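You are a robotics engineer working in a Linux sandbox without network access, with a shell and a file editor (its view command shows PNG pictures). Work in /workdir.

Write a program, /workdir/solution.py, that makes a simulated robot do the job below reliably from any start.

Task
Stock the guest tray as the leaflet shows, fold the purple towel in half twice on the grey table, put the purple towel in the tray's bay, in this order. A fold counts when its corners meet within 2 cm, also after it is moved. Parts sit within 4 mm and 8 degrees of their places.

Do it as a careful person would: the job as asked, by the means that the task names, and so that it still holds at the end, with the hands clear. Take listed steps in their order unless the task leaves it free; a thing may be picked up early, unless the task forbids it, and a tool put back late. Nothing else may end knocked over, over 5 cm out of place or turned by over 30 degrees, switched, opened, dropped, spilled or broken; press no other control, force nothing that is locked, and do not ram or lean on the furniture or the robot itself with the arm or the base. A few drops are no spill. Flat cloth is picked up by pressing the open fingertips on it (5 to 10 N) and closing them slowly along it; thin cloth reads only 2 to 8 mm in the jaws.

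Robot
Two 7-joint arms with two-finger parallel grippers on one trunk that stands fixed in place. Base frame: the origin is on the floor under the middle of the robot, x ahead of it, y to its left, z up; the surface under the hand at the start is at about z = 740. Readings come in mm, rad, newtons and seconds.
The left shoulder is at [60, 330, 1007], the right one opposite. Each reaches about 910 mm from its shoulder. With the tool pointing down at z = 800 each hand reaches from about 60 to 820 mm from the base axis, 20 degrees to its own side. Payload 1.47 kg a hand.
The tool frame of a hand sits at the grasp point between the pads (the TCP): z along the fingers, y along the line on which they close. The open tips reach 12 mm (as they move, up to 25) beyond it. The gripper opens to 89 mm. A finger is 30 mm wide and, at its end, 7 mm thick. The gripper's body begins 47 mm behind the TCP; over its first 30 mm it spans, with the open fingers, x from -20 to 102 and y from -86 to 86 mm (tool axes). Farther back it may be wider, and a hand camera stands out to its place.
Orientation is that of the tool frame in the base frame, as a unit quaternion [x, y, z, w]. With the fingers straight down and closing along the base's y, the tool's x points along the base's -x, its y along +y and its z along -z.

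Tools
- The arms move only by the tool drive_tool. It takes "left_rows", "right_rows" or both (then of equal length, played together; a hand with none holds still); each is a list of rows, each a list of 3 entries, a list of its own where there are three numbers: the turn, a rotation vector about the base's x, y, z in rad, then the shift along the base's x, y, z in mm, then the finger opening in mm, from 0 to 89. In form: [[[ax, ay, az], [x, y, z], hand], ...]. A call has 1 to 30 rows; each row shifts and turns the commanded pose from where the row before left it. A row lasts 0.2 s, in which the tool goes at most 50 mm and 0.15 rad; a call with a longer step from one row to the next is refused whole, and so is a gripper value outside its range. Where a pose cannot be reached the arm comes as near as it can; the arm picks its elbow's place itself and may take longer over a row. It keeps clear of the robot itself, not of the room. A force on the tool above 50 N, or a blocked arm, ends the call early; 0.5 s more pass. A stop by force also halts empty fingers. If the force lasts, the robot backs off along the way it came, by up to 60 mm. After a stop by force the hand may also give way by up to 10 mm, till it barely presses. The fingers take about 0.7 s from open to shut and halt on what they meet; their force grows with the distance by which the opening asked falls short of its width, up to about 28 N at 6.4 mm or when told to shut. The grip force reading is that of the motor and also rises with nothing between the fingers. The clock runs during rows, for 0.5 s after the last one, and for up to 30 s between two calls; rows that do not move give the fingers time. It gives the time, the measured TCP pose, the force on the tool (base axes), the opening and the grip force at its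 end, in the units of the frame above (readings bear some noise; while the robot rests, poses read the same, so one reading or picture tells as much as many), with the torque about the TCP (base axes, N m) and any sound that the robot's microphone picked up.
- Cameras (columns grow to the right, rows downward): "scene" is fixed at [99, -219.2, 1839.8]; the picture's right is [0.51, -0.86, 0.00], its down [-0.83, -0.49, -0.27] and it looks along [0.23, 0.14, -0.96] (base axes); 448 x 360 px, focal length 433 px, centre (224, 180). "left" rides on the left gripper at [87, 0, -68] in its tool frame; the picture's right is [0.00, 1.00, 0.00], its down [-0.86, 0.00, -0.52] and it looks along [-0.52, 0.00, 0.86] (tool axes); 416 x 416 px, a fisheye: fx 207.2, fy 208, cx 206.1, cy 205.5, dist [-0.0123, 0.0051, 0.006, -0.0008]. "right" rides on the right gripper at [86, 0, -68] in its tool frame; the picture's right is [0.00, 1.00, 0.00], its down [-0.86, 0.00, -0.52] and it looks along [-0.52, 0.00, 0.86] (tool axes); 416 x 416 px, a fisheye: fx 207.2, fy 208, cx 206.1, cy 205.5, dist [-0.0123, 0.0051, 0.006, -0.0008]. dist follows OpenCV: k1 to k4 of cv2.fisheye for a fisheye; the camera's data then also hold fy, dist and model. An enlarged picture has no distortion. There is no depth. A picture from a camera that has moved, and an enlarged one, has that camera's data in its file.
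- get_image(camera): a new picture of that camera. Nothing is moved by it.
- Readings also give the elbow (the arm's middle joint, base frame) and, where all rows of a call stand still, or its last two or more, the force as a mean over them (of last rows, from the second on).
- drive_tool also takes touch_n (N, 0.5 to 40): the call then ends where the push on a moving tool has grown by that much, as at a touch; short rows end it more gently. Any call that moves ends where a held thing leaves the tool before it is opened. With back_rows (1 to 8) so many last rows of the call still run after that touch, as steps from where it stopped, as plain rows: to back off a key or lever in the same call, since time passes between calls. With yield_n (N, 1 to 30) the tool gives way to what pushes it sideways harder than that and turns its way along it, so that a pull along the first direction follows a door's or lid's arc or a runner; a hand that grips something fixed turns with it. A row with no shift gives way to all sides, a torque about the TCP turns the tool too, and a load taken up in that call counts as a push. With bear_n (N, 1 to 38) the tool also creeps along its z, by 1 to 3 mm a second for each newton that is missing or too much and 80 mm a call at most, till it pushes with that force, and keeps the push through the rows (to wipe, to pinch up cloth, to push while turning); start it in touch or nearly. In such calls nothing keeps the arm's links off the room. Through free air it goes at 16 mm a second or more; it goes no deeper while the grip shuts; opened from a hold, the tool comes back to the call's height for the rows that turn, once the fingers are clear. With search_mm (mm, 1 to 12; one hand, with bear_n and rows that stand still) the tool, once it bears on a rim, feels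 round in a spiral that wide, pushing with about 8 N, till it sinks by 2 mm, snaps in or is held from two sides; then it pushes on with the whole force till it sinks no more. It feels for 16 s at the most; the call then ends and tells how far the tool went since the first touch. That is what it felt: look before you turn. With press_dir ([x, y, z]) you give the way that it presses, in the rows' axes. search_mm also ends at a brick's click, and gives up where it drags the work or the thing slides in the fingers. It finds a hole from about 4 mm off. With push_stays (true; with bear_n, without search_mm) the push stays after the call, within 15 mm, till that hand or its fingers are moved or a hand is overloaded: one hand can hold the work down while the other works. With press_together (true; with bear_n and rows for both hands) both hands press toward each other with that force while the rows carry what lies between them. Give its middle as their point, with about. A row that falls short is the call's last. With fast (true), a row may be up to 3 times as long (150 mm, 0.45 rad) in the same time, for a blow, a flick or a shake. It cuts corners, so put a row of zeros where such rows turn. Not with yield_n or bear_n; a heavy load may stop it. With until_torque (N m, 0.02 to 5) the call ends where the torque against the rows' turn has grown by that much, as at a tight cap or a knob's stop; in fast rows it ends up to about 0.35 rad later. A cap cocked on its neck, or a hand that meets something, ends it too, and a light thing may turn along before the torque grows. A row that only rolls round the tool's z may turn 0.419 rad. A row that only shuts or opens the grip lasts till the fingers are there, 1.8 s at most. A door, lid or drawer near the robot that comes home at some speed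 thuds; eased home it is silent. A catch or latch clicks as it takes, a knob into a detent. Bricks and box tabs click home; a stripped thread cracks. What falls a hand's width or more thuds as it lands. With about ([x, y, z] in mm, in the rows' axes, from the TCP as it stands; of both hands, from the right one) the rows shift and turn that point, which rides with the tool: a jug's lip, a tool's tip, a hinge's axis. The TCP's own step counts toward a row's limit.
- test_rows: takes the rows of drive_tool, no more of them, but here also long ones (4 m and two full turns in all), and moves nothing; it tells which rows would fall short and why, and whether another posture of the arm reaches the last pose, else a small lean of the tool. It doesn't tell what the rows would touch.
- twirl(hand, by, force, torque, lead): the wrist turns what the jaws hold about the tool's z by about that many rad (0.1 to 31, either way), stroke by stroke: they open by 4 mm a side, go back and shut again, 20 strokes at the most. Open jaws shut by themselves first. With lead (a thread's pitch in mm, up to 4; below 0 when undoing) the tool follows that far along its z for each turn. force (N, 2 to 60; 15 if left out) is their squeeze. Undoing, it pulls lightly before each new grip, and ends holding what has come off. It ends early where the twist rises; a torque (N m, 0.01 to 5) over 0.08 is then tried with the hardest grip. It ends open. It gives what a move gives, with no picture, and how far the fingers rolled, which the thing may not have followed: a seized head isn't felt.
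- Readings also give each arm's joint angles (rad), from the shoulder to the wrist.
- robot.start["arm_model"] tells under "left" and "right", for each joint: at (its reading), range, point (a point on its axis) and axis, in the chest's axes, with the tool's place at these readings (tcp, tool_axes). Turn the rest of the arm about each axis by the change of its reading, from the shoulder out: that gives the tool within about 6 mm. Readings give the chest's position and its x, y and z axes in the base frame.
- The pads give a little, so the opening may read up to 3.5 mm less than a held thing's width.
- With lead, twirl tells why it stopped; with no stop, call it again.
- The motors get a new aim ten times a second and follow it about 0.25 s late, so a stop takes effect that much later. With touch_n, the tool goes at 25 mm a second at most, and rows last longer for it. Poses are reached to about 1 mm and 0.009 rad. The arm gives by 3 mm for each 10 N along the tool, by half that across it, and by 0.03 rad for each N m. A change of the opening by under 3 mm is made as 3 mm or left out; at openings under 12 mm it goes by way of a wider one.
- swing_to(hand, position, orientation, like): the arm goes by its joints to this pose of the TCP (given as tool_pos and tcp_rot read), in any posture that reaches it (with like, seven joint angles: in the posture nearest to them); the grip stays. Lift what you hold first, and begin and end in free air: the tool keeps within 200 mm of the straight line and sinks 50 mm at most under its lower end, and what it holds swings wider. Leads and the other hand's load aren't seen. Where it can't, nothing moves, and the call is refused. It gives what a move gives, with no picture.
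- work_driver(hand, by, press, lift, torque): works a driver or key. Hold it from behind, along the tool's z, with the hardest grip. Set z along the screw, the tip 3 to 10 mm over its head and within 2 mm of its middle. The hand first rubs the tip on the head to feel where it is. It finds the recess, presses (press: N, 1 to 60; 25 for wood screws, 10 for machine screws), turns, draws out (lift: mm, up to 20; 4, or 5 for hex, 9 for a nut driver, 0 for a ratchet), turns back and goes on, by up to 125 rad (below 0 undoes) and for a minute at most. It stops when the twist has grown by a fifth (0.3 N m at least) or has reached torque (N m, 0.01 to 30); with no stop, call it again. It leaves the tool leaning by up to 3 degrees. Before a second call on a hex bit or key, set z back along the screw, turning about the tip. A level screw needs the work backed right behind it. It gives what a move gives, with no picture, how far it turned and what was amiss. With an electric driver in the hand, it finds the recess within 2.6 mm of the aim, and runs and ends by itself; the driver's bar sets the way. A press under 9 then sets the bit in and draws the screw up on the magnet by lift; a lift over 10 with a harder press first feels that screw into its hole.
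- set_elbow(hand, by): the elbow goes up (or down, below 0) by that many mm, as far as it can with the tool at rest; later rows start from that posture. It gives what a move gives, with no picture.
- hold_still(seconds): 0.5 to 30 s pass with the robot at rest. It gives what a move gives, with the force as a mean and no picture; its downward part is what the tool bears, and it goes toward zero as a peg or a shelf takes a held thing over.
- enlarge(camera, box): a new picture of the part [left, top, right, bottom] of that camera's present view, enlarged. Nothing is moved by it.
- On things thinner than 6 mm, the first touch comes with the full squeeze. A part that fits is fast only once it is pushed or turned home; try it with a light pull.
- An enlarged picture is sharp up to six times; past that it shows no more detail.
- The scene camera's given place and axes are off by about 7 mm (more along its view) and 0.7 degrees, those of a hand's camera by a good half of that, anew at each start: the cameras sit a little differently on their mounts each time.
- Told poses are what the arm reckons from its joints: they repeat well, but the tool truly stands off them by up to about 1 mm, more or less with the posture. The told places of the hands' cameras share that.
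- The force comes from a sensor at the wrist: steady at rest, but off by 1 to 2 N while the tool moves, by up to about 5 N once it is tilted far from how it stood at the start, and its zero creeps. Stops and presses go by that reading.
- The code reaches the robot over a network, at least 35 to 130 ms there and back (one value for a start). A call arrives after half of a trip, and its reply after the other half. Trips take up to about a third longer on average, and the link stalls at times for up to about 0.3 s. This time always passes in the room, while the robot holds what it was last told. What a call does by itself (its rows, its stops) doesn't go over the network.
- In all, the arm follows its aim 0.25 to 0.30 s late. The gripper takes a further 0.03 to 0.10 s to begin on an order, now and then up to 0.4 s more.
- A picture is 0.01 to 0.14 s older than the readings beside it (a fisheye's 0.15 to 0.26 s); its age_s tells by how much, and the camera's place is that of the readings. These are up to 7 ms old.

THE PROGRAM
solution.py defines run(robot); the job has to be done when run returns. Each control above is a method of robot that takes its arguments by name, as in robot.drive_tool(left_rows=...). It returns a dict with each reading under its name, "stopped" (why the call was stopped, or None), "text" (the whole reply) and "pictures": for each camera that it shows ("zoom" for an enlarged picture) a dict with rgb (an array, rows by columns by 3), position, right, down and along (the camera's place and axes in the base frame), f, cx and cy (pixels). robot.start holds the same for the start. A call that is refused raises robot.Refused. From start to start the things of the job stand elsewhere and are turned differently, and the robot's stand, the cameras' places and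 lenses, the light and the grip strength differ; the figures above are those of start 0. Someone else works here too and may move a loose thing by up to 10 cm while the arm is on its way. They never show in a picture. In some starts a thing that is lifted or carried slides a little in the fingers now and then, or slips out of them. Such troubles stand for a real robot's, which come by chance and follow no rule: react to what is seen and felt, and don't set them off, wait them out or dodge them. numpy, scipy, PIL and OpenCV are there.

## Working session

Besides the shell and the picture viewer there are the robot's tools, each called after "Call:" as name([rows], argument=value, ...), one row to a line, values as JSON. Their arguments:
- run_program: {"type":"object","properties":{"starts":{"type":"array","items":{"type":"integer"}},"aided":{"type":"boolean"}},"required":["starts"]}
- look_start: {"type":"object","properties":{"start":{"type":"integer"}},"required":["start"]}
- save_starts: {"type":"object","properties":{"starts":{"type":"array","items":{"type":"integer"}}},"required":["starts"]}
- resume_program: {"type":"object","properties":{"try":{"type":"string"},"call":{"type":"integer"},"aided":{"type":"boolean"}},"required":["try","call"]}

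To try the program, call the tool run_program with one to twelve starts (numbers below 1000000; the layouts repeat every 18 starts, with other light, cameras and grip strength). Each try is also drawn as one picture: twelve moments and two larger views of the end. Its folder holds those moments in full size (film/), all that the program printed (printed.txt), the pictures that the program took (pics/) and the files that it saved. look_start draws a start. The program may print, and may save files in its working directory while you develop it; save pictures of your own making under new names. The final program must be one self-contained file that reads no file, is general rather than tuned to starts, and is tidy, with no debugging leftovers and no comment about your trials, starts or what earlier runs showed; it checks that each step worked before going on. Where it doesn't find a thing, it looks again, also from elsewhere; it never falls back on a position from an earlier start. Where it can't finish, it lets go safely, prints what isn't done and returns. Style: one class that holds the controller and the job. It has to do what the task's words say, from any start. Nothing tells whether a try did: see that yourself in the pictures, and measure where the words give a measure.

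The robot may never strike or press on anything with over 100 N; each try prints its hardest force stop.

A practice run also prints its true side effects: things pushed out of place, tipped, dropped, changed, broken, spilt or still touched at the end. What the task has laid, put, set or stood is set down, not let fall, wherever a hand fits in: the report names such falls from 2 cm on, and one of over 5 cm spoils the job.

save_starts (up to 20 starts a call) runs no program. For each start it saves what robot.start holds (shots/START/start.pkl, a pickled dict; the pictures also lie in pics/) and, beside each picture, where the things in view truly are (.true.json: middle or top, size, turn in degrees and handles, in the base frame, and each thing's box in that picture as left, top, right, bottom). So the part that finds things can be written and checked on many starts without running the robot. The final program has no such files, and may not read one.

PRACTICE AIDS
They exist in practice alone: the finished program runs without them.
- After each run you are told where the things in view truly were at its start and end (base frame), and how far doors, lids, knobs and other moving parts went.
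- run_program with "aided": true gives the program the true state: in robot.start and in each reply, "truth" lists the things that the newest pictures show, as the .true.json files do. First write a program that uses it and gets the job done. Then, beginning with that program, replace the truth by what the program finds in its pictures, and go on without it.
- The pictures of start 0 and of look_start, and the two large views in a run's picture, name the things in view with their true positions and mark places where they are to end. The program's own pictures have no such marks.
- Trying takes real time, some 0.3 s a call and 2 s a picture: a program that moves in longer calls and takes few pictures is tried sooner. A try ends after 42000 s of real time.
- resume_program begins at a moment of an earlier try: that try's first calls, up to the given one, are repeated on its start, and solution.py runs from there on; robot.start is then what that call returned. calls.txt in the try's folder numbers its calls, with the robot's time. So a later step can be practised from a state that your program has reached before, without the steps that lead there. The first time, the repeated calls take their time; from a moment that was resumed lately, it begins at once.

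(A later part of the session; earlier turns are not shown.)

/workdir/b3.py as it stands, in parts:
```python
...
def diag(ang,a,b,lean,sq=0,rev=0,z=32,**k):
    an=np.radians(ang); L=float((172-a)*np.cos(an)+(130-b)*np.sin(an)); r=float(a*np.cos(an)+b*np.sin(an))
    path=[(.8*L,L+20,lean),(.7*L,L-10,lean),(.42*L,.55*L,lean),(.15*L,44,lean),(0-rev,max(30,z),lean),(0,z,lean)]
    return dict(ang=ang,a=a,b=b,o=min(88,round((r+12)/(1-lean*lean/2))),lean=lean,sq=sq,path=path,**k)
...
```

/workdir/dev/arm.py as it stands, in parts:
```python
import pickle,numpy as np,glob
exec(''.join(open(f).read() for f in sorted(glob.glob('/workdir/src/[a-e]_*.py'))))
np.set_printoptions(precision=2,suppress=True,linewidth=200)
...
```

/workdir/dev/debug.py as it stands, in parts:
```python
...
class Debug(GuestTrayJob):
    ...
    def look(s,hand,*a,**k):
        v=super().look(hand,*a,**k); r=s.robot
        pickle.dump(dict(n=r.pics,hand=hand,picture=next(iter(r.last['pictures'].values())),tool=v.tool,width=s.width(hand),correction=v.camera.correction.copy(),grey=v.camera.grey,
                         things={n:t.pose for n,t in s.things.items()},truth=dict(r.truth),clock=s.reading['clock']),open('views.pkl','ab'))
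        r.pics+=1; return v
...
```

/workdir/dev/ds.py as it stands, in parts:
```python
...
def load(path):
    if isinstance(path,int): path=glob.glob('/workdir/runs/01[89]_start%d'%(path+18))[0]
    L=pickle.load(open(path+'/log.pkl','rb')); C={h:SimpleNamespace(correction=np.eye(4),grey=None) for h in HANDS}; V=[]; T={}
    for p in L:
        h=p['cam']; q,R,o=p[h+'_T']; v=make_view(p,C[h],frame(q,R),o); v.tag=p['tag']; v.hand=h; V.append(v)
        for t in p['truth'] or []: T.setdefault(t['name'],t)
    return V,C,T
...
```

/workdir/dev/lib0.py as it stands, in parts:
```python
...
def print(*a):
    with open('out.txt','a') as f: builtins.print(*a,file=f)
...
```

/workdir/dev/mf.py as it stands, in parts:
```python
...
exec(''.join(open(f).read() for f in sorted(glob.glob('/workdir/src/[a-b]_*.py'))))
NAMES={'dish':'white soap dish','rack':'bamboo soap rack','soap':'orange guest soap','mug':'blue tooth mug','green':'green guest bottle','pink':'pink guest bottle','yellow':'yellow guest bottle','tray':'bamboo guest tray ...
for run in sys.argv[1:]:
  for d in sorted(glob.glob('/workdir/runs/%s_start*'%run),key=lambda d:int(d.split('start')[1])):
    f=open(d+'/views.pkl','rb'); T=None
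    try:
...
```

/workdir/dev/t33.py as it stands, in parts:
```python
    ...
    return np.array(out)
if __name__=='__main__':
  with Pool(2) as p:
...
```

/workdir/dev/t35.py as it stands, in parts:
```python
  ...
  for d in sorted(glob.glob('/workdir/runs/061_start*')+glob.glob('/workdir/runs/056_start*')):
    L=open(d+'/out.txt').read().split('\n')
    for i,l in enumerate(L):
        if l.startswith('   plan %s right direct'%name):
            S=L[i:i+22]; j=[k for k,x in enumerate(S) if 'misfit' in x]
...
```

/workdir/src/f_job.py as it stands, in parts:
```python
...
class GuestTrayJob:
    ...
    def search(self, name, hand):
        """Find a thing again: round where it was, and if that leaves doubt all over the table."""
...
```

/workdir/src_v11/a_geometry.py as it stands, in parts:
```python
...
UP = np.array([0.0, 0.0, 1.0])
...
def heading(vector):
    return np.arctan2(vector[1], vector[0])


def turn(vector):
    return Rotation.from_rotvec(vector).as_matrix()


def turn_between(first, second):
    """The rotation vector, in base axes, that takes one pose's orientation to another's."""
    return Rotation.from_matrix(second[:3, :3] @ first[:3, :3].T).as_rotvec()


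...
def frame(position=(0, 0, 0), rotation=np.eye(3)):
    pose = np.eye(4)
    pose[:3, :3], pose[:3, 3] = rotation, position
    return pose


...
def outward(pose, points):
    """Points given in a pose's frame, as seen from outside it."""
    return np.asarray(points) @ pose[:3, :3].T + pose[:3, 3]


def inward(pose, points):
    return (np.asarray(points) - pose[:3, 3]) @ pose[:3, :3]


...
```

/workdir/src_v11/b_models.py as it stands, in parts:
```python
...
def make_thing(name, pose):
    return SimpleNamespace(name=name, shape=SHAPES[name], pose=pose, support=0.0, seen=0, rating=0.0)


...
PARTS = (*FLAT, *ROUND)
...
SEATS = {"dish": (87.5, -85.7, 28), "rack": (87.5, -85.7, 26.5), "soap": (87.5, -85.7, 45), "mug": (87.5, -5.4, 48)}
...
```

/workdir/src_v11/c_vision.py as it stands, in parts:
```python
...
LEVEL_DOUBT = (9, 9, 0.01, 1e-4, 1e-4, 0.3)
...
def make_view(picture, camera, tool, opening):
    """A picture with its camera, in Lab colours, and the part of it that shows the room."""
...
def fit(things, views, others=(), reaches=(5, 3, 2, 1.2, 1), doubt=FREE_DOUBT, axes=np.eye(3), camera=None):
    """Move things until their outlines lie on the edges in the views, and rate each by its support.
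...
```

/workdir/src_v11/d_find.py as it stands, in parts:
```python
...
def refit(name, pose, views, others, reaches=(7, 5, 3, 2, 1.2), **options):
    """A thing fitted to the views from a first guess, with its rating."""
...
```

```bash
cd /workdir && cat > dev/t36.py <<'E'
import re,glob,pickle,sys,numpy as np
exec(''.join(open(f).read() for f in sorted(glob.glob('/workdir/src/[a-e]_*.py'))))
np.set_printoptions(precision=1,suppress=True,linewidth=200)
NAMES={'dish':'white soap dish','rack':'bamboo soap rack','soap':'orange guest soap','tray':'bamboo guest tray'}
def views(run):
    f=open(run+'/views.pkl','rb'); out=[]
    while True:
        try: out.append(pickle.load(f))
        except EOFError: return out
def mv(d):
    cam=SimpleNamespace(correction=d['correction'],grey=d['grey']); v=make_view(d['picture'],cam,d['tool'],d['width']); v.d=d; return v
def cases(name,runs=('056','061')):
  for d in sorted(sum([glob.glob('/workdir/runs/%s_start*'%r) for r in runs],[])):
    L=open(d+'/out.txt').read().split('\n'); V=None
    for i,l in enumerate(L):
        if l.startswith('   plan %s right direct'%name):
            S=L[i:i+26]; j=[k for k,x in enumerate(S) if 'misfit' in x]
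            if not j or any('plan' in x for x in S[1:j[0]]): continue
            S=S[:j[0]+1]; V=V or views(d); E=[(int(m.group(1)),m.group(2),np.array(m.group(3).split(),float),float(m.group(4))) for m in [re.search(r'pic(\d+) (%s|tray) \[(.*?)\] yaw (\S+)'%name,x) for x in S] if m]
            yield d[14:].replace('_start','/'),re.search(r'w\d+',l).group(),V,E
if __name__=='__main__':
  for name in sys.argv[1:]:
    A=[]
    for tag,w,V,E in cases(name):
        P=[e for e in E if e[1]==name]; Tr=[e for e in E if e[1]=='tray']
        if len(P)!=3 or len(Tr)!=2: continue
        tr=lambda n,k: np.array(V[n]['truth'][NAMES[k]]['centre']); R=V[P[1][0]]['tool'][:3,:3]*[1,1,-1]; R0=V[P[0][0]]['tool'][:3,:3]*[1,1,-1]
        t=V[P[2][0]]['truth'][NAMES['tray']]; seat=outward(frame([*t['centre'][:2],740],turn(UP*np.radians(t['yaw']))),SEATS[name])
        est=[outward(V[min(e[0]+1,len(V)-1)]['things']['tray'],SEATS[name]) for e in Tr]
        row=np.r_[((P[0][2]-tr(P[0][0],name))@R0)[[0,2]],((P[1][2]-tr(P[1][0],name))@R)[[0,2]],((est[0]-seat)@R)[:2],((tr(P[2][0],name)-seat)@R)[:2],((P[2][2]-tr(P[2][0],name))@R)[[0,2]],((est[1]-seat)@R)[:2]]; A.append((w,row))
        print(name,tag,w,'pick xz',row[:2],'hold xz',row[2:4],'seat xy',row[4:6],'TRUE xy',row[6:8],'check xz',row[8:10],'seat',row[10:])
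    for w in set(a[0] for a in A): X=np.array([a[1] for a in A if a[0]==w]); print(w,X.mean(0),X.std(0))
E
python3 dev/t36.py soap rack dish
```

```text
soap 056/1 w62 pick xz [-0.  0.] hold xz [-1.4 -1.1] seat xy [-1.6 -1.5] TRUE xy [-0.9 -1.6] check xz [-0.2  1. ] seat [-1.3 -0.9]
soap 056/10 w40 pick xz [-2.8  0. ] hold xz [-0.4  0.6] seat xy [-1.3  1.6] TRUE xy [-1.1  0.9] check xz [-1.3  1.2] seat [-1.3  1.9]
soap 056/12 w62 pick xz [-0.6  0. ] hold xz [0.4 1. ] seat xy [1.1 0.4] TRUE xy [1.3 0.8] check xz [-0.2  0.9] seat [1.2 0.1]
soap 056/13 w62 pick xz [-0.3  0.7] hold xz [1. 1.] seat xy [-2.  -1.5] TRUE xy [-2.1 -0.3] check xz [0.7 1.7] seat [-1.9 -0.8]
soap 056/15 w62 pick xz [0.2 1.3] hold xz [1.  1.5] seat xy [0.6 0.7] TRUE xy [-0.6 -0.2] check xz [1.4 1.1] seat [0.8 0.8]
soap 056/16 w62 pick xz [0.4 1.3] hold xz [0.9 1.1] seat xy [-1.2 -0.6] TRUE xy [-2.   0.4] check xz [0.2 1.2] seat [-1.4 -0.6]
soap 056/4 w62 pick xz [-0.7  1.3] hold xz [0.6 1. ] seat xy [0.1 0.3] TRUE xy [-0.4 -0.3] check xz [0.5 1.3] seat [0.1 0.2]
soap 056/5 w62 pick xz [1.2 1.4] hold xz [0.3 0.3] seat xy [-0.8  1.2] TRUE xy [-1.1  0.9] check xz [-0.3  0.4] seat [-0.4  1.1]
soap 056/9 w62 pick xz [1.1 1.4] hold xz [0.5 0.6] seat xy [2.1 0.8] TRUE xy [2. 1.] check xz [0.2 0.3] seat [2.3 0.1]
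soap 061/11 w62 pick xz [0.7 0.7] hold xz [1.1 0.6] seat xy [-1.2 -0.7] TRUE xy [-2.6 -0.7] check xz [1.3 1. ] seat [-0.8 -0.6]
soap 061/15 w62 pick xz [-0.1  0.8] hold xz [1.4 1.4] seat xy [ 0.8 -0.1] TRUE xy [0.5 0.7] check xz [1.  1.4] seat [0.7 0.4]
soap 061/17 w62 pick xz [1.4 0.9] hold xz [1.4 0.5] seat xy [-0.9 -1. ] TRUE xy [-2.  -1.2] check xz [0.5 1.2] seat [-1.  -0.8]
soap 061/3 w62 pick xz [-1.1  0.6] hold xz [1.9 1.3] seat xy [-1.1  0. ] TRUE xy [-2.6  0.3] check xz [0.6 1.2] seat [-0.8  0.6]
soap 061/4 w40 pick xz [-0.2 -1. ] hold xz [1.3 1.2] seat xy [ 0.2 -1. ] TRUE xy [-0.4 -1.6] check xz [0.3 1. ] seat [-0.2 -0.9]
soap 061/6 w62 pick xz [-0.8  0.2] hold xz [0.1 1. ] seat xy [-0.4 -0.5] TRUE xy [-0.2 -0.7] check xz [0.1 0.9] seat [-0.4 -0.4]
w62 [ 0.1  0.8  0.7  0.8 -0.3 -0.2 -0.8 -0.1  0.5  1.  -0.2 -0.1] [0.8 0.5 0.8 0.6 1.2 0.8 1.4 0.8 0.5 0.4 1.1 0.6]
w40 [-1.5 -0.5  0.4  0.9 -0.5  0.3 -0.8 -0.3 -0.5  1.1 -0.7  0.5] [1.3 0.5 0.8 0.3 0.8 1.3 0.3 1.2 0.8 0.1 0.6 1.4]
rack 056/1 w44 pick xz [1.4 0.3] hold xz [0.9 0.6] seat xy [ 1.1 -1.1] TRUE xy [ 0.4 -0.3] check xz [ 0.2 -0.3] seat [ 1.1 -1.1]
rack 056/10 w44 pick xz [-0.3  0.5] hold xz [-0.6  0.6] seat xy [-0.9  1.6] TRUE xy [-0.4 -0.3] check xz [-1.5 -0.1] seat [-1.1  1.8]
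rack 056/12 w44 pick xz [-0.1  0.5] hold xz [-0.3  0.4] seat xy [ 0.4 -1.3] TRUE xy [ 0.8 -0.3] check xz [0.5 2.3] seat [ 0.4 -1.1]
rack 056/12 w70 pick xz [2.2 1.8] hold xz [-0.9  0.2] seat xy [1.2 0.3] TRUE xy [-2.9  2.5] check xz [-0.1  0.6] seat [1.1 0.4]
rack 056/12 w30 pick xz [-0.6  0.6] hold xz [-0.8  0.2] seat xy [1.  0.3] TRUE xy [ 2.5 -1.1] check xz [-1.   0.5] seat [0.7 0.5]
rack 056/13 w70 pick xz [0.8 0.8] hold xz [-0.8 -0.6] seat xy [-1.6 -1.7] TRUE xy [-2.  -1.3] check xz [0.1 0.8] seat [-1.7 -0.8]
rack 056/15 w44 pick xz [ 0.4 -0. ] hold xz [-0.1  0.3] seat xy [0.4 1.8] TRUE xy [-0.3  1.6] check xz [-0.2 -0.4] seat [0.  1.1]
rack 056/16 w70 pick xz [0.2 0.5] hold xz [-2.4 -2.4] seat xy [-1.2  0.2] TRUE xy [ 1.5 -0.1] check xz [0.5 1. ] seat [-1.3 -0.1]
rack 056/16 w30 pick xz [1.7 2. ] hold xz [-0.4  0.8] seat xy [-1.6  0.3] TRUE xy [-1.1  0.8] check xz [0.2 1. ] seat [-1.2 -0.2]
rack 056/4 w44 pick xz [-1.  0.] hold xz [1.4 1.4] seat xy [-1.  -0.3] TRUE xy [-2.4 -1.4] check xz [1.2 2. ] seat [-1.2 -0.3]
rack 056/4 w70 pick xz [0.8 0.7] hold xz [-0.4 -0.6] seat xy [-0.1  0.6] TRUE xy [-0.6 -1.3] check xz [0.6 0.8] seat [0.  0.4]
rack 056/5 w44 pick xz [-0.2  0.5] hold xz [0.7 0.4] seat xy [1.3 0.3] TRUE xy [1.  0.2] check xz [ 0.4 -0.3] seat [1.6 0.1]
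rack 056/7 w70 pick xz [-0.6  0.5] hold xz [-0.5 -1.7] seat xy [-2.5 -1.3] TRUE xy [-2.8 -0.3] check xz [-0.4  1. ] seat [-2.2 -1.2]
rack 056/8 w44 pick xz [-0.3 -1.5] hold xz [-0.5  0.4] seat xy [0.5 0.6] TRUE xy [0.9 1.1] check xz [-0.1 -0. ] seat [0.8 0.2]
rack 056/9 w44 pick xz [-0.2  0.1] hold xz [0.2 0.1] seat xy [0.5 1. ] TRUE xy [ 0.6 -0.1] check xz [-0.2 -0.9] seat [0.8 0.6]
rack 061/0 w44 pick xz [-0.1  0.2] hold xz [1.  0.3] seat xy [ 0.9 -0.8] TRUE xy [ 0.3 -0.1] check xz [-0.5 -0.5] seat [ 1.  -0.8]
rack 061/11 w44 pick xz [1.1 0.3] hold xz [0.8 0.1] seat xy [ 1.  -0.3] TRUE xy [ 0.7 -0.6] check xz [0.7 0.4] seat [ 1.1 -0.2]
rack 061/15 w44 pick xz [0.7 0.8] hold xz [ 0.6 -0. ] seat xy [0.5 1.3] TRUE xy [1.5 1. ] check xz [1.  1.6] seat [0.4 1.6]
rack 061/15 w70 pick xz [2.4 0.8] hold xz [ 0.  -0.1] seat xy [0.8 0. ] TRUE xy [0.4 0.7] check xz [0.7 0.8] seat [0.7 0.2]
rack 061/17 w70 pick xz [-0.3 -1.5] hold xz [1.2 0.7] seat xy [-0.8 -1.1] TRUE xy [-2.  -1.2] check xz [1.1 1.1] seat [-0.5 -0.8]
rack 061/2 w44 pick xz [1.1 0.5] hold xz [0.4 0.6] seat xy [ 0.9 -0.1] TRUE xy [ 1.5 -0.3] check xz [-1.  -0.9] seat [ 0.8 -0.2]
rack 061/3 w70 pick xz [-1.7 -1.5] hold xz [-0.3 -1.1] seat xy [-0.9  0.1] TRUE xy [ 0.5 -0.3] check xz [0.  0.6] seat [-1.1  0.2]
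rack 061/4 w70 pick xz [ 0.5 -1.5] hold xz [-2.1 -2.1] seat xy [ 0.9 -0.1] TRUE xy [ 3.5 -1.6] check xz [-0.2  0.9] seat [ 0.4 -0.6]
rack 061/6 w44 pick xz [0.3 0.6] hold xz [-0.7  0.1] seat xy [-1.5  0.3] TRUE xy [-1.7  0.1] check xz [-0.4 -0.9] seat [-1.1  0.6]
rack 061/7 w70 pick xz [0.4 0.5] hold xz [-3.3 -2.8] seat xy [-3.  -1.8] TRUE xy [ 0.1 -1.6] check xz [0.1 0.7] seat [-2.7 -1.4]
rack 061/8 w70 pick xz [-1.  -1.5] hold xz [-2.9 -1.7] seat xy [-2.1  0.8] TRUE xy [0.8 1.6] check xz [0.8 1. ] seat [-1.9  0.3]
rack 061/9 w44 pick xz [-0.1 -0. ] hold xz [0.5 0.3] seat xy [0.7 0.6] TRUE xy [0.3 0.9] check xz [-0.  -0.3] seat [0.6 0.6]
w44 [0.2 0.2 0.3 0.4 0.4 0.3 0.2 0.1 0.  0.1 0.4 0.2] [0.7 0.5 0.6 0.3 0.8 0.9 1.1 0.8 0.7 1.  0.9 0.9]
w30 [ 0.5  1.3 -0.6  0.5 -0.3  0.3  0.7 -0.1 -0.4  0.8 -0.3  0.2] [1.2 0.7 0.2 0.3 1.3 0.  1.8 0.9 0.6 0.3 0.9 0.3]
w70 [ 0.3 -0.  -1.1 -1.1 -0.8 -0.4 -0.3 -0.3  0.3  0.8 -0.8 -0.3] [1.2 1.2 1.3 1.1 1.3 0.9 1.9 1.3 0.4 0.2 1.2 0.6]
dish 056/1 w56 pick xz [-0.1  0.1] hold xz [0.9 0.1] seat xy [ 1.  -1.4] TRUE xy [1. 1.] check xz [0.7 0.3] seat [ 1.1 -0.9]
dish 056/10 w56 pick xz [1.4 0.6] hold xz [-0.1  1.2] seat xy [-0.7  1.7] TRUE xy [-0.2  0.6] check xz [-0.7  0.7] seat [-1.2  1.8]
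dish 056/12 w56 pick xz [0.  1.3] hold xz [-0.9  0.2] seat xy [ 0.7 -3.5] TRUE xy [0.6 1.7] check xz [-0.3  0.7] seat [ 0.7 -1. ]
dish 056/13 w56 pick xz [0.9 0.3] hold xz [0.8 1. ] seat xy [ 1.5 -1. ] TRUE xy [ 0.  -0.1] check xz [1.4 0.5] seat [ 1.5 -1. ]
dish 056/15 w56 pick xz [1.1 0.4] hold xz [0.1 0.7] seat xy [-1.5  1.2] TRUE xy [-2.  -1.1] check xz [1.8 0.5] seat [0.1 1.3]
dish 056/16 w56 pick xz [0.4 0.4] hold xz [0.7 0.3] seat xy [0.5 1.2] TRUE xy [-0.6 -0.6] check xz [0.6 0.4] seat [0.2 0.9]
dish 056/4 w56 pick xz [-1.1  0.6] hold xz [1.2 1.2] seat xy [-2.  -6.6] TRUE xy [-0.1  2.4] check xz [0.7 1. ] seat [-0.8 -0.5]
dish 056/5 w56 pick xz [-0.   0.3] hold xz [0.6 0.4] seat xy [1.2 0.8] TRUE xy [ 1.1 -0.8] check xz [0.7 0.7] seat [1.4 0.4]
dish 056/6 w56 pick xz [0.3 0.2] hold xz [-0.3  0.4] seat xy [-1.2  0.7] TRUE xy [0.3 0.3] check xz [0.1 0.6] seat [-1.2  0.6]
dish 056/7 w56 pick xz [0.9 0.6] hold xz [0.9 0.2] seat xy [ 1.8 -0.6] TRUE xy [ 0.5 -0.8] check xz [1.1 0.4] seat [ 1.8 -1.2]
dish 056/8 w56 pick xz [0.6 1.4] hold xz [-0.8 -0.2] seat xy [0.1 0.9] TRUE xy [-0.   0.7] check xz [-0.   0.6] seat [0.7 0.6]
dish 056/9 w56 pick xz [0.  0.2] hold xz [-0.4  0.7] seat xy [0.5 1. ] TRUE xy [1.3 1.1] check xz [0.2 0.4] seat [0.6 0.9]
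dish 061/0 w56 pick xz [-0.2  0.4] hold xz [0.2 0.5] seat xy [-0.7  1.3] TRUE xy [-1.3  0.2] check xz [-0.   0.4] seat [0.1 1.1]
dish 061/11 w56 pick xz [ 0.2 -0. ] hold xz [-0.5 -0.3] seat xy [-0.1  0.3] TRUE xy [-0.6  0.6] check xz [ 0.  -0.4] seat [ 0.2 -0.3]
dish 061/14 w56 pick xz [0.3 0.5] hold xz [0.4 0.3] seat xy [1.2 1.4] TRUE xy [1.2 0. ] check xz [0.7 0.5] seat [1.1 0.8]
dish 061/15 w56 pick xz [0.1 0.8] hold xz [-0.4  0.2] seat xy [3.4 5.9] TRUE xy [-0.5 -2.6] check xz [0.6 0.5] seat [-0.3  1. ]
dish 061/17 w56 pick xz [-0.5  0.5] hold xz [-0.1  0.1] seat xy [0.8 0.1] TRUE xy [1. 0.] check xz [0.5 0.6] seat [ 1.  -0.1]
dish 061/2 w56 pick xz [-0.3 -1. ] hold xz [0.6 0. ] seat xy [ 0.7 -0.1] TRUE xy [1.5 0.7] check xz [0.3 0.5] seat [ 1.  -0.3]
dish 061/3 w56 pick xz [0.2 0.8] hold xz [-0.6  0.5] seat xy [ 0.1 -0.3] TRUE xy [-0.2 -0.3] check xz [-0.1  0.1] seat [0. 0.]
dish 061/4 w56 pick xz [-2.  -0.9] hold xz [0.9 0.1] seat xy [ 0.1 -0.3] TRUE xy [-0.4 -0.6] check xz [0.8 1. ] seat [ 0.1 -1.2]
dish 061/6 w56 pick xz [-1.4 -1. ] hold xz [-0.7 -0.4] seat xy [-0.8  0.8] TRUE xy [0.3 0.3] check xz [-0.2  0.6] seat [-1.2  0.7]
dish 061/7 w56 pick xz [0.4 0.7] hold xz [0.5 0.9] seat xy [ 1.4 -1. ] TRUE xy [ 0.5 -0.8] check xz [1.2 0.5] seat [ 1.6 -1.2]
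dish 061/8 w56 pick xz [-0.   0.6] hold xz [-0.4  0.1] seat xy [0.4 0.9] TRUE xy [-0.   0.7] check xz [0.9 0.6] seat [0.6 0.8]
dish 061/9 w56 pick xz [0.1 0.2] hold xz [-0.1  0.4] seat xy [ 1.  -1.1] TRUE xy [-0.4 -0.3] check xz [0.  0.3] seat [0.5 0.8]
w56 [0.  0.3 0.1 0.4 0.4 0.1 0.1 0.1 0.5 0.5 0.4 0.2] [0.7 0.6 0.6 0.4 1.2 2.1 0.8 1.  0.6 0.3 0.9 0.9]
```

```bash
cd /workdir && for r in 061_start15 056_start4 056_start12; do echo == $r; awk '/plan dish right direct/{f=1} f{print} /^stock rack/{if(f)exit}' runs/$r/out.txt | cut -c1-190; done; grep -c "feel" runs/061_*/out.txt; grep -h -B7 -A1 "FEEL" runs/061_*/out.txt | grep -v "stop:" | cut -c1-120 | head -150
```

```text
== 061_start15
   plan dish right direct cost 0.3 w56/16 lean/swivel [0.  1.5 0.  1.2]
 pick  [t99 c43 cpu52]
    pic16 dish [404.8  29.9 754.8] yaw -46 r0.77 err [-0.2 -0.1  0.8] tilt 0/0 yaw 0.5
     touch False [-0.3 -0.6  0.5] [-0.7 -3.1 -6.4] F [0.2, -0.1, 0.4]
    grip 46 -> 56.1 26N [404.3  29.5 776.4] F [0.1, -0.1, 0.8]
 put True [t111 c49 cpu53]
    pic17 dish [ 301.8 -305.4  788.2] yaw -103 r0.57 err [-0.2 -0.4  0.2] tilt 0/0 yaw -0.2
    pic18 tray [ 407.5 -240.1  740. ] yaw -104 r0.60 err [ 2.5 -1.1] tilt 0/0 yaw 0.0
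    hold change [-0.3 -0.4  0.6] [ 0.1  0.3 -0.3]
     servo False [-0.  -0.3  0.3] [ 4.3  5.3 -4.1] F [0.1, 0.0, -0.1]
      stop: stopped in row 5 (right hand): the force on the tool changed by as muc
     touch True [-0.2 -0.2  7.8] [ 4.3  5.4 -1.3] F [-0.7, -0.1, 0.4]
      stop: stopped in row 5 (right hand): the force on the tool changed by as muc
     touch True [-0.6 -0.1  8.9] [-0.3 -8.3  0.4] F [-0.2, -0.1, -0.2]
  feel right [t120 c56 cpu53]
    FEEL [-7.9 -1.2 -6.6] None clock: 136.9 left_tool_pos: [300.3, 480.0, 1039.9] left_tcp_rot: [0.865, 0.501, 0.0, -0.002] left_ft_force: [-0.4, 0.2, 0.0] left_mean force: [-0.39, -0.09, 0.
    grip 64 -> 63.9 0N [ 294.9 -305.2  787.7] F [0.2, 0.0, 0.5]
    grip 89 -> 88.7 0N [ 291.9 -304.3  843.7] F [0.2, 0.0, 0.5]
    pic20 tray [ 401.9 -242.4  740. ] yaw -104 r0.69 err [ 0.9 -0.4] tilt 0/0 yaw 0.1
    pic20 dish [ 294.7 -305.6  768.5] yaw -104 r0.76 err [0.7 0.4 0.5] tilt 0/0 yaw 0.2
    misfit [3.1 0.5 0.5] True
stock rack [t142 c62 cpu54]
== 056_start4
   plan dish right direct cost 0.4 w56/16 lean/swivel [ 0.   0.6  0.  -1.3]
 pick  [t100 c42 cpu52]
    pic16 dish [332.1  42.9 754.6] yaw 90 r0.81 err [ 1.1 -1.1  0.6] tilt 0/0 yaw -0.2
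     touch False [ 0.1 -0.3 -0.6] [0.  3.2 1.9] F [-0.1, -0.2, -0.2]
    grip 46 -> 56.0 20N [332.   43.  775.2] F [-0.2, 0.1, -0.1]
 put True [t112 c48 cpu52]
    pic17 dish [ 362.4 -444.2  788.2] yaw -94 r0.72 err [-0.6 -1.2  1.2] tilt 1/0 yaw -0.3
    pic18 tray [ 454.8 -364.6  740. ] yaw -94 r0.63 err [ 0.8 -0.6] tilt 0/0 yaw -0.1
    hold change [ 0.   0.3 -0.3] [ 0.3 -0.3  0. ]
     servo False [-0.1  0.6  0.4] [ 2.9 -1.9 -4.3] F [0.1, -0.1, -0.6]
      stop: stopped in row 6 (right hand): the force on the tool changed by as muc
     touch True [-0.4  0.4  7.1] [ 2.9 -1.9 -7.1] F [-0.5, -0.2, -0.3]
      stop: stopped in row 6 (right hand): the force on the tool changed by as muc
     touch True [-0.9 -0.4  8.7] [-2.6  1.2  1.4] F [-0.7, -0.4, -0.3]
  feel right [t125 c56 cpu53]
    FEEL [-9.3 -2.5 -5.7] None clock: 135.2 left_tool_pos: [300.4, 433.8, 1041.1] left_tcp_rot: [0.868, 0.497, 0.001, 0.001] left_ft_force: [0.3, 0.3, 0.0] left_mean force: [0.15, 0.23, -0.2
    grip 64 -> 64.4 0N [ 353.3 -448.6  787.7] F [-0.1, -0.3, 0.0]
    grip 89 -> 88.8 0N [ 348.9 -444.3  843.8] F [-0.1, -0.2, -0.1]
    pic20 tray [ 449.5 -366.3  740. ] yaw -95 r0.61 err [ 1.5 -0.3] tilt 0/0 yaw -0.7
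    pic20 dish [ 353.7 -447.7  769. ] yaw -94 r0.79 err [-0.3 -0.7  1. ] tilt 0/0 yaw -0.3
    misfit [3.5 1.  0.5] True
stock rack [t140 c62 cpu53]
== 056_start12
   plan dish right direct cost 0.1 w56/16 lean/swivel [ 0.  -0.5  0.  -1. ]
 pick  [t94 c42 cpu50]
    pic16 dish [420.8  16.8 755.3] yaw 15 r0.74 err [-0.2  0.8  1.3] tilt 0/0 yaw 0.2
     touch False [-0.6  0.3  0.6] [-0.2 -0.6  2.7] F [0.0, 0.3, -0.4]
    grip 46 -> 56.0 26N [420.4  16.9 777.2] F [0.1, 0.1, 0.2]
 put True [t106 c48 cpu51]
    pic17 dish [ 330.4 -485.1  786.2] yaw -85 r0.64 err [-0.6  0.9  0.2] tilt 1/0 yaw -0.2
    pic18 tray [ 408.5 -390.7  740. ] yaw -85 r0.69 err [-0.5  0.3] tilt 0/0 yaw 0.3
    hold change [-0.5  0.5  2. ] [-0.2 -0.4  0.1]
     servo False [ 0.3  0.4 -0.5] [-2.7  3.1 -4.6] F [-0.1, 0.1, -1.0]
      stop: stopped in row 6 (right hand): the force on the tool changed by as muc
     touch True [0.3 0.1 7.4] [-1.3  4.6 -4.6] F [-0.9, 0.0, -0.2]
      stop: stopped in row 6 (right hand): the force on the tool changed by as muc
     touch True [-0.2 -0.2  8.7] [ 4.6 -0.8  1. ] F [0.1, 0.3, -0.9]
  feel right [t116 c55 cpu52]
    FEEL [-4.8  0.1 -6.4] None clock: 133.4 left_tool_pos: [300.5, 434.6, 1041.4] left_tcp_rot: [0.867, 0.499, 0.001, -0.002] left_ft_force: [-0.3, -0.2, -0.3] left_mean force: [-0.24, -0.07
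    grip 64 -> 64.1 0N [ 326.4 -485.8  789.3] F [0.1, 0.2, -0.4]
    grip 89 -> 88.8 0N [ 324.1 -485.4  845.7] F [0.2, 0.1, -0.6]
    pic20 tray [ 406.8 -391.5  740. ] yaw -85 r0.70 err [-0.2  0.5] tilt 0/0 yaw 0.8
    pic20 dish [ 325.7 -485.7  768.7] yaw -85 r0.77 err [-0.3  0.3  0.7] tilt 0/0 yaw 0.6
    misfit [2.9 0.7 0.5] True
stock rack [t138 c61 cpu52]
runs/061_start0/out.txt:0
runs/061_start11/out.txt:0
runs/061_start14/out.txt:1
runs/061_start15/out.txt:1
runs/061_start17/out.txt:0
runs/061_start2/out.txt:0
runs/061_start3/out.txt:0
runs/061_start4/out.txt:0
runs/061_start6/out.txt:0
runs/061_start7/out.txt:0
runs/061_start8/out.txt:0
runs/061_start9/out.txt:1
     servo False [ 0.4 -0.5 -0.1] [ 0.7 -3.5 -1.1] F [-0.1, -0.1, -0.6]
     touch True [0.5 0.5 8.1] [ 3.9 -1.  -1.1] F [-0.8, 0.1, -0.5]
     touch True [0.5 0.3 9.9] [ 6.  -7.  -1.1] F [-0.4, 0.0, -0.1]
  feel right [t125 c56 cpu56]
    FEEL [-2.   0.6 -5.7] stopped in row 2 (right hand): it sank and bears again, or is held from two sides; the command
    grip 64 -> 64.0 0N [ 324.5 -406.9  789.3] F [-0.1, -0.2, 0.1]
--
    hold change [-0.3 -0.4  0.6] [ 0.1  0.3 -0.3]
     servo False [-0.  -0.3  0.3] [ 4.3  5.3 -4.1] F [0.1, 0.0, -0.1]
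     touch True [-0.2 -0.2  7.8] [ 4.3  5.4 -1.3] F [-0.7, -0.1, 0.4]
     touch True [-0.6 -0.1  8.9] [-0.3 -8.3  0.4] F [-0.2, -0.1, -0.2]
  feel right [t120 c56 cpu53]
    FEEL [-7.9 -1.2 -6.6] None clock: 136.9 left_tool_pos: [300.3, 480.0, 1039.9] left_tcp_rot: [0.865, 0.501, 0.0, -0.0
    grip 64 -> 63.9 0N [ 294.9 -305.2  787.7] F [0.2, 0.0, 0.5]
--
     servo False [-0.2  0.4  0.6] [-2.2 -2.   3.6] F [-0.1, -0.1, -0.7]
     servo False [ 0.4 -0.1  0. ] [-2.4 -0.  -6.6] F [0.2, 0.0, -0.6]
     touch True [0.7 0.1 6.4] [-2.4 -0.   3.6] F [-0.1, 0.4, 0.6]
     touch True [0.6 0.3 7.7] [-0.4  0.2  3.6] F [-0.1, 0.0, -0.5]
  feel right [t128 c60 cpu56]
    FEEL [-1.2 -0.8 -5.6] None clock: 145.4 left_tool_pos: [301.0, 433.3, 1040.7] left_tcp_rot: [0.866, 0.5, -0.001, 0.0
    grip 64 -> 64.4 0N [ 369.9 -364.3  786.8] F [0.3, -0.1, 0.1]
```

```bash
cd /workdir && cat > dev/t37.py <<'E'
exec(open('/workdir/dev/t36.py').read().split("if __name__")[0])
for n in sys.argv[1:]:
    d='/workdir/runs/061_start'+n; V=views(d); L=open(d+'/out.txt').read()
    P=[(int(a),np.array(b.split(),float)) for a,b in re.findall(r'pic(\d+) tray \[(.*?)\]',L)]; P=[p for p in P if p[0]>12]
    tr=lambda k: (lambda t:(*t['centre'][:2],t['yaw']))(V[k]['truth'][NAMES['tray']])
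    last=tr(P[-4][0]); P=[p for p in P if tr(p[0])==last and V[p[0]]['tool'][2,3]<900 and V[p[0]]['hand']=='right']
    if len(P)<4: print(n,'few'); continue
    cam=SimpleNamespace(correction=V[P[0][0]]['correction'].copy(),grey=V[P[0][0]]['grey'],stiffness=np.diag(1/np.array([4,4,4,.008,.008,.008])**2)); c0=cam.correction.copy()
    G=[[make_view(V[k]['picture'],cam,V[k]['tool'],V[k]['width']) for k in(p[0]-1,p[0])] for p in P]
    oth=[[make_thing(a,b) for a,b in V[p[0]]['things'].items() if a in PARTS] for p in P]
    T=frame([*last[:2],740],turn(UP*np.radians(last[2]))); T=V[P[-1][0]+1]['things']['tray']
    def each():
        E=[]
        for g,o in zip(G,oth):
            t=refit('deck',T,g,o); E.append([*inward(T,outward(t.pose,[87.5,0,0]))[:2]-[87.5,0],np.degrees(turn_between(T,t.pose)[2]),t.rating*10,np.degrees(heading(g[0].tool[:3,0]@T[:3,:3]))])
        return np.array(E)
    E0=each(); th=make_thing('deck',T); fit([th],sum(G,[]),oth[-1],(3,2,1.5,1,1),LEVEL_DOUBT,camera=cam); E1=each()
    print(n,'cam change',(cam.correction-c0)[:3,3],1e3*turn_between(c0,cam.correction),'joint',inward(T,outward(th.pose,[87.5,0,0]))[:2]-[87.5,0],'survey',inward(T,outward(V[13]['things']['tray'],[87.5,0,0]))[:2]-[87.5,0] if tr(12)==last else '','std',E0.std(0)[:3],E1.std(0)[:3]); print(np.c_[E0,E1[:,:4]])
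E
OMP_NUM_THREADS=1 python3 dev/t37.py 7 3 11 17 0 4
```

```text
7 cam change [-0.2 -0.2  0.5] [ 2.   1.9 -0.1] joint [ 0.4 -0.3] survey  std [0.2 0.8 0.2] [0.2 0.6 0.2]
[[   0.3   -0.1    0.1    7.9   -0.2    0.4    0.1    0.1    8. ]
 [  -0.2    1.7   -0.7    6.3  -89.9    0.1    1.4   -0.5    6. ]
 [  -0.1    1.4    0.2    6.5  -89.5    0.3    1.3    0.1    5.9]
 [   0.     0.5    0.1    7.7  -89.5    0.4    0.1    0.2    7.8]
 [  -0.1   -1.    -0.1    7.   -22.3    0.1   -0.6   -0.1    7.3]
 [   0.4   -0.8    0.     7.2  -21.7    0.5   -0.4    0.     7.5]
 [  -0.    -0.4   -0.1    8.5  -78.7    0.4   -0.4   -0.1    8.4]
 [  -0.    -0.3   -0.     8.4  -78.6    0.5   -0.4   -0.     8.5]
 [   0.4   -0.1   -0.1    8.2 -101.9    0.7   -0.2   -0.1    8.2]
 [  -0.    -0.2   -0.1    8.  -102.     0.3   -0.5   -0.1    7.7]
 [   0.1   -0.    -0.     6.8  -83.3    0.5   -0.1   -0.1    7. ]
 [  -0.     0.    -0.     7.1  -83.4    0.4   -0.2   -0.     7.1]]
3 cam change [-0.1 -0.2  0.4] [ 0.8 -0.3  0.6] joint [ 0.1 -0.3] survey [-0.1 -0.5] std [0.2 0.6 0.1] [0.2 0.5 0.1]
[[  -0.    -0.     0.3    8.3    0.1    0.1   -0.     0.3    8.3]
 [   0.1   -0.3    0.2    8.3    0.1    0.2   -0.2    0.2    8.3]
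 [  -0.2    0.6    0.3    7.9  -89.7    0.1    0.3    0.2    8. ]
 [  -0.1    0.7    0.2    7.3  -89.7    0.2    0.6    0.1    7.1]
 [  -0.2    0.8    0.3    8.1  -89.9    0.1    0.5    0.3    8.3]
 [  -0.4    0.5    0.1    7.2  -89.5   -0.1    0.3    0.     7. ]
 [  -0.2   -1.2    0.1    6.9  -18.3    0.    -0.9    0.1    6.7]
 [  -0.2   -0.6    0.1    8.2  -18.3   -0.1   -0.4    0.1    8.2]
 [  -0.1   -0.7    0.1    8.4  -57.4    0.1   -0.5    0.     8.3]
 [   0.    -0.8    0.1    8.   -57.5    0.2   -0.6    0.     7.7]
 [  -0.4   -0.4   -0.     8.1 -104.5   -0.3   -0.5   -0.1    8.1]
 [  -0.3   -0.5   -0.     8.  -104.5   -0.1   -0.6   -0.1    7.9]
 [  -0.4   -0.1   -0.2    6.8 -145.3   -0.3   -0.3   -0.2    6.8]
 [   0.1    0.     0.1    7.5 -145.3    0.2   -0.3    0.1    7.5]]
11 cam change [-0.5  0.2  0.3] [ 0.7  2.6 -0.5] joint [-0.  -0.2] survey [ 0.2 -0.8] std [0.3 0.6 0.2] [0.2 0.5 0.1]
[[  -0.2    0.4   -0.     7.5 -179.4   -0.1    0.3    0.     8. ]
 [  -0.3   -0.3   -0.1    8.2 -179.8   -0.2   -0.3   -0.1    8.4]
 [   0.3    0.3    0.3    8.6    0.3    0.1    0.1    0.3    8.5]
 [   0.5    0.2    0.2    8.3    0.3    0.4   -0.     0.3    8.3]
 [  -0.1    1.3    0.3    8.1  -89.5   -0.3    1.     0.4    8. ]
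 [   0.1    0.8    0.2    7.2  -89.4   -0.1    0.1    0.1    7.1]
 [  -0.4   -0.6    0.2    8.6  -83.9   -0.5   -0.6    0.2    8.8]
 [  -0.5   -0.6    0.2    8.7  -84.4   -0.5   -0.6    0.2    8.6]
 [   0.1   -0.6    0.1    8.7  -85.5   -0.    -0.5    0.1    8.6]
 [  -0.    -0.4    0.1    8.5  -85.4   -0.1   -0.3    0.2    8.4]
 [  -0.    -0.5    0.2    8.1 -164.1    0.3   -0.3    0.2    8.3]
 [  -0.1   -1.     0.1    8.5 -164.6    0.1   -0.9    0.1    8.6]
 [   0.2    0.1   -0.3    6.8  -94.8    0.     0.4   -0.2    7. ]
 [  -0.    -0.     0.     7.3  -94.8   -0.2    0.     0.     7.3]]
17 cam change [-0.3 -0.1  0.5] [0.6 1.1 0.6] joint [0.4 0.2] survey [ 0.5 -0.1] std [0.2 0.6 0.1] [0.2 0.4 0.1]
[[  0.2   0.3   0.2   7.6   0.1   0.2   0.1   0.1   7.7]
 [  0.4   0.5   0.2   7.7   0.1   0.5   0.4   0.1   7.8]
 [  0.2   1.2   0.4   6.6 -89.7   0.2   1.1   0.2   7.2]
 [  0.3   0.9   0.1   6.2 -89.6   0.4   0.8   0.    5.8]
 [  0.3   1.3   0.2   7.3 -89.7   0.5   1.    0.2   7.2]
 [  0.4   1.4   0.    6.3 -89.4   0.6   1.2  -0.1   5.9]
 [  0.2  -0.4   0.1   6.8 -21.7   0.3  -0.1   0.    6.8]
 [  0.4   0.    0.1   7.5 -21.6   0.6   0.1   0.    7.2]
 [  0.7   0.5   0.    6.9  54.5   0.4   0.4  -0.    6.9]
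 [  0.8   0.6   0.1   7.3  53.8   0.6   0.5   0.1   7.1]
 [  0.4  -0.3   0.    7.5  12.2   0.4  -0.2   0.    7.2]
 [  0.5   0.    0.    7.1  11.8   0.4   0.1  -0.    7. ]
 [  0.3  -0.1   0.1   8.2  30.6   0.3  -0.    0.1   8.2]
 [ -0.   -0.    0.    6.7  30.8  -0.    0.2  -0.1   6.7]]
0 cam change [-0.4 -0.3  0.3] [0.4 1.2 0.7] joint [0.5 0.1] survey [ 0.3 -0.3] std [0.2 0.3 0.1] [0.1 0.1 0.1]
[[   0.5    0.7    0.1    7.7 -179.9    0.7    0.2    0.1    7.8]
 [   0.1    0.4   -0.1    8.  -179.7    0.3    0.    -0.2    8. ]
 [   0.6    0.1    0.2    8.1   -0.2    0.5    0.3    0.2    8.2]
 [   0.7    0.1    0.2    7.9    0.3    0.6    0.4    0.1    7.9]
 [   0.2    0.3    0.1    7.4  -90.6    0.6    0.2    0.1    7.4]
 [   0.6   -0.2    0.     8.3  -14.6    0.5    0.2    0.     8.3]
 [   0.4   -0.4    0.1    8.   -14.6    0.4   -0.1    0.1    8.2]
 [   0.3   -0.3    0.     8.6  -52.4    0.4    0.    -0.     8.6]
 [   0.5   -0.4    0.     8.5  -52.4    0.6   -0.1   -0.     8.5]
 [   0.3   -0.2   -0.1    8.1  -98.9    0.5   -0.    -0.1    8.3]
 [   0.2   -0.1   -0.1    7.9  -99.     0.4   -0.    -0.1    7.9]
 [   0.2    0.1    0.     6.9  -68.7    0.4    0.3   -0.     6.9]
 [  -0.    -0.    -0.     7.2  -68.6    0.2    0.2   -0.     7.2]]
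4 cam change [-0.2  0.1  0.2] [-4.7  3.2  4.4] joint [0.6 1.2] survey [-0.7  1.3] std [0.5 0.8 0.2] [0.3 0.6 0.2]
[[   0.     1.5    0.2    6.9    0.2    0.6    0.5   -0.2    7.9]
 [  -0.2    2.3    0.4    6.8    0.1    0.5    1.6   -0.     7.7]
 [   0.2    2.1    0.     8.4   90.3    1.     2.1   -0.3    8.3]
 [  -0.4    1.6    0.     8.4   89.8    0.6    1.8   -0.2    8.4]
 [  -0.     2.2    0.4    6.5   -0.2    0.6    1.4   -0.     7.7]
 [  -0.5    2.1    0.4    7.1    0.8    0.2    1.3    0.     7.9]
 [   0.3    0.9    0.1    7.7   72.7    0.7    1.1   -0.2    8. ]
 [   0.3    1.     0.2    8.2   72.7    0.8    1.3   -0.1    8.3]
 [   1.5    0.8   -0.2    7.2 -159.3    0.6    1.4   -0.5    7.2]
 [   1.2    0.5   -0.1    8.  -158.8    0.6    1.2   -0.2    8. ]
 [   0.6    0.2   -0.1    8.1  169.9    0.     0.8   -0.4    7.6]
 [   0.6    0.4    0.     8.2  170.5    0.     1.2   -0.4    7.6]
 [  -0.2    0.    -0.1    6.5   77.9    0.4    0.    -0.4    6.4]
 [   0.    -0.     0.     5.8   77.6    0.9    0.1   -0.1    5.6]]
```

```bash
cd /workdir && cat > dev/t38.py <<'E'
exec(open('/workdir/dev/t36.py').read().split("if __name__")[0])
DB=[LEVEL_DOUBT,(9,9,2,1e-4,1e-4,.3),(9,9,2,.005,.005,.3),(9,9,.7,1e-4,1e-4,.3)]; ALL=[]
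for n in sys.argv[1:]:
    d='/workdir/runs/061_start'+n; V=views(d); L=open(d+'/out.txt').read()
    P=[(int(a),np.array(b.split(),float)) for a,b in re.findall(r'pic(\d+) tray \[(.*?)\]',L)]; P=[p for p in P if p[0]>12]
    tr=lambda k: (lambda t:(*t['centre'][:2],t['yaw']))(V[k]['truth'][NAMES['tray']])
    last=tr(P[-4][0]); P=[p for p in P if tr(p[0])==last and V[p[0]]['tool'][2,3]<900 and V[p[0]]['hand']=='right']
    if len(P)<4: print(n,'few'); continue
    T=V[P[-1][0]+1]['things']['tray']; E=[]
    for p in P:
        g=[mv(V[k]) for k in(p[0]-1,p[0])]; o=[make_thing(a,b) for a,b in V[p[0]]['things'].items() if a in PARTS]; s=inward(T,g[0].tool[:3,3])*[1,1,0]+UP*25; row=[]
        for db in DB:
            t=refit('deck',T,g,o,doubt=db); row+=[*(inward(T,outward(t.pose,s))-s),t.rating*10]
        E.append([*row,s[1],np.degrees(heading(g[0].tool[:3,0]@T[:3,:3]))])
    E=np.array(E); k=np.arange(4*len(DB)); m=(k%4<2); E[:,:-2]-=E[:,:-2].mean(0)*m; ALL.append(E); print(n,'std',E.std(0)[:-2],'z',E.mean(0)[2:-2:4])
    if n in'7 4': print(E)
A=np.concatenate(ALL); np.set_printoptions(precision=2); print(A.std(0)); print('dish views',A[A[:,-2]<-60].mean(0),'\n',A[A[:,-2]<-60].std(0)); print('ring',A[A[:,-2]>30].mean(0))
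E
OMP_NUM_THREADS=1 python3 dev/t38.py 7 3 11 17 0 4 2 6 9 15
```

```text
7 std [0.4 0.8 0.  0.7 0.3 0.8 0.3 0.7 0.3 0.7 0.3 0.6 0.3 0.8 0.3 0.7] z [0.  0.2 0.3 0.2]
[[   0.4   -0.2    0.     7.9    0.4   -0.3    0.5    8.1    0.4   -0.2    0.5    8.1    0.3   -0.3    0.5    8.1  -85.9   -0.2]
 [  -1.2    1.6   -0.     6.3   -0.1    1.3    0.3    6.1   -0.     1.2    0.8    7.2    0.1    1.6    0.1    6.5  -85.5  -89.9]
 [   0.2    1.3   -0.     6.5    0.1    1.7   -0.6    6.6   -0.4    1.4    0.5    6.9    0.1    1.6   -0.5    6.6  -86.8  -89.5]
 [   0.1    0.5    0.     7.7   -0.4    0.3    0.5    7.7   -0.3    0.3    0.6    7.7   -0.4    0.3    0.4    7.8  -74.1  -89.5]
 [  -0.1   -1.1    0.     7.     0.3   -1.2    0.3    7.3    0.3   -1.1    0.2    7.3    0.3   -1.2    0.3    7.3   55.5  -22.3]
 [   0.3   -0.8    0.     7.2    0.6   -0.9    0.3    7.4    0.5   -0.9    0.1    7.5    0.6   -0.9    0.3    7.4   47.2  -21.7]
 [   0.1   -0.4    0.     8.5   -0.2   -0.3    0.     8.5   -0.1   -0.3    0.1    8.5   -0.2   -0.4    0.     8.5  101.4  -78.7]
 [  -0.    -0.4    0.     8.4   -0.2   -0.3    0.1    8.4   -0.1   -0.3    0.3    8.5   -0.2   -0.4    0.1    8.4   99.   -78.6]
 [   0.4   -0.1    0.     8.2    0.2    0.     0.2    8.3    0.2    0.     0.1    8.3    0.1   -0.     0.2    8.3   62.5 -101.9]
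 [   0.    -0.2   -0.     8.    -0.2   -0.    -0.2    8.    -0.1    0.    -0.3    8.    -0.2   -0.1   -0.2    8.    60.7 -102. ]
 [   0.1   -0.1    0.     6.8   -0.2   -0.1    0.4    6.8   -0.1   -0.     0.4    6.8   -0.2   -0.1    0.3    6.8   -5.9  -83.3]
 [  -0.1   -0.1    0.     7.1   -0.3   -0.1    0.4    7.2   -0.2   -0.     0.3    7.2   -0.3   -0.1    0.4    7.1   -5.1  -83.4]]
3 std [0.3 0.6 0.  0.5 0.3 0.6 0.3 0.5 0.4 0.5 0.4 0.5 0.3 0.6 0.3 0.5] z [-0.   0.   0.1  0. ]
11 std [0.4 0.6 0.  0.6 0.5 0.7 0.4 0.6 0.5 0.6 0.3 0.6 0.5 0.7 0.4 0.6] z [0.  0.1 0.1 0.1]
17 std [0.2 0.6 0.  0.5 0.2 0.6 0.4 0.5 0.2 0.5 0.4 0.5 0.2 0.6 0.3 0.5] z [0.  0.1 0.2 0.1]
0 std [0.3 0.3 0.  0.5 0.3 0.3 0.2 0.5 0.4 0.2 0.3 0.5 0.3 0.3 0.2 0.5] z [0.  0.2 0.3 0.2]
4 std [0.6 0.8 0.  0.8 0.3 0.7 1.2 0.4 0.4 0.7 1.  0.3 0.3 0.7 1.  0.4] z [0.  0.4 0.3 0.4]
[[  -0.     0.3    0.     6.9    0.4   -0.5    1.3    8.     0.2   -0.5    1.     8.     0.3   -0.5    1.2    8.   -84.7    0.2]
 [  -0.1    1.2    0.     6.8    0.4    0.7    1.7    7.9    0.2    0.8    1.2    8.     0.3    0.8    1.6    7.8  -83.4    0.1]
 [  -0.2    0.9    0.     8.4   -0.3    1.3    0.4    8.6   -0.3    1.2    0.5    8.6   -0.3    1.2    0.4    8.6  -82.9   90.3]
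 [  -0.7    0.5    0.     8.4   -0.7    0.8    0.1    8.3   -0.8    0.7    0.2    8.3   -0.7    0.7    0.1    8.3  -82.7   89.8]
 [   0.1    1.     0.     6.5    0.6    0.3    1.7    7.9    0.4    0.4    1.4    7.9    0.6    0.4    1.6    7.9  -84.4   -0.2]
 [  -0.3    1.     0.     7.1    0.1    0.6    1.6    7.9   -0.2    0.7    0.9    8.1    0.     0.6    1.5    7.9  -83.2    0.8]
 [  -0.2   -0.1    0.     7.7    0.2    0.3    0.9    8.2    0.1    0.3    1.     8.2    0.2    0.3    0.9    8.2   64.1   72.7]
 [  -0.3   -0.     0.     8.2   -0.1    0.4    0.5    8.3   -0.1    0.4    0.7    8.4   -0.1    0.4    0.5    8.3   66.1   72.7]
 [   1.4   -0.3    0.     7.2    0.    -0.3    0.7    7.8    0.3   -0.4    0.5    8.1    0.1   -0.3    0.6    7.8   95.6 -159.3]
 [   1.    -0.5    0.     8.     0.2   -0.4    0.5    8.4    0.4   -0.5    0.4    8.6    0.2   -0.5    0.5    8.4   90.9 -158.8]
 [   0.2   -0.9    0.     8.1   -0.1   -0.6    0.2    8.1    0.2   -0.7   -0.1    8.3   -0.1   -0.7    0.2    8.1   66.   169.9]
 [   0.2   -0.8    0.     8.2    0.1   -0.5    0.1    8.2    0.5   -0.6   -0.4    8.3    0.1   -0.5    0.1    8.2   68.   170.5]
 [  -0.6   -1.1   -0.     6.5   -0.4   -1.    -2.     7.7   -0.5   -1.    -1.8    7.7   -0.4   -1.    -1.7    7.7   -4.4   77.9]
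 [  -0.4   -1.1   -0.     5.8   -0.3   -1.1   -2.1    7.1   -0.3   -1.1   -1.9    7.3   -0.3   -1.1   -1.8    7.1   -6.9   77.6]]
2 std [0.1 0.4 0.  0.6 0.1 0.2 0.2 0.6 0.1 0.3 0.2 0.6 0.1 0.2 0.2 0.6] z [0.  0.4 0.3 0.4]
6 std [0.3 0.2 0.  0.5 0.3 0.2 0.2 0.6 0.3 0.2 0.3 0.6 0.3 0.2 0.2 0.6] z [0.  0.1 0.1 0.1]
9 std [0.2 0.8 0.  0.9 0.2 1.  0.7 0.7 0.3 0.9 0.8 0.6 0.2 0.9 0.5 0.7] z [-0.   0.4  0.3  0.3]
15 std [0.3 0.4 0.  0.5 0.4 0.3 0.5 0.5 0.6 0.5 1.  0.5 0.4 0.3 0.5 0.5] z [0.  0.5 0.6 0.5]
[  0.34   0.57   0.     0.68   0.33   0.56   0.55   0.62   0.37   0.55   0.6    0.6    0.32   0.56   0.48   0.61  75.43 105.62]
dish views [  0.01   0.42   0.     7.6    0.04   0.31   0.42   7.86  -0.01   0.29   0.58   7.92   0.04   0.32   0.38   7.89 -84.55 -19.54] 
 [  0.38   0.57   0.     0.72   0.42   0.66   0.64   0.62   0.48   0.66   0.69   0.58   0.41   0.64   0.56   0.61   3.91 106.58]
ring [-0.   -0.33  0.    7.84 -0.03 -0.24  0.17  7.92  0.02 -0.24  0.05  7.99 -0.03 -0.25  0.16  7.92 76.98 -1.34]
```

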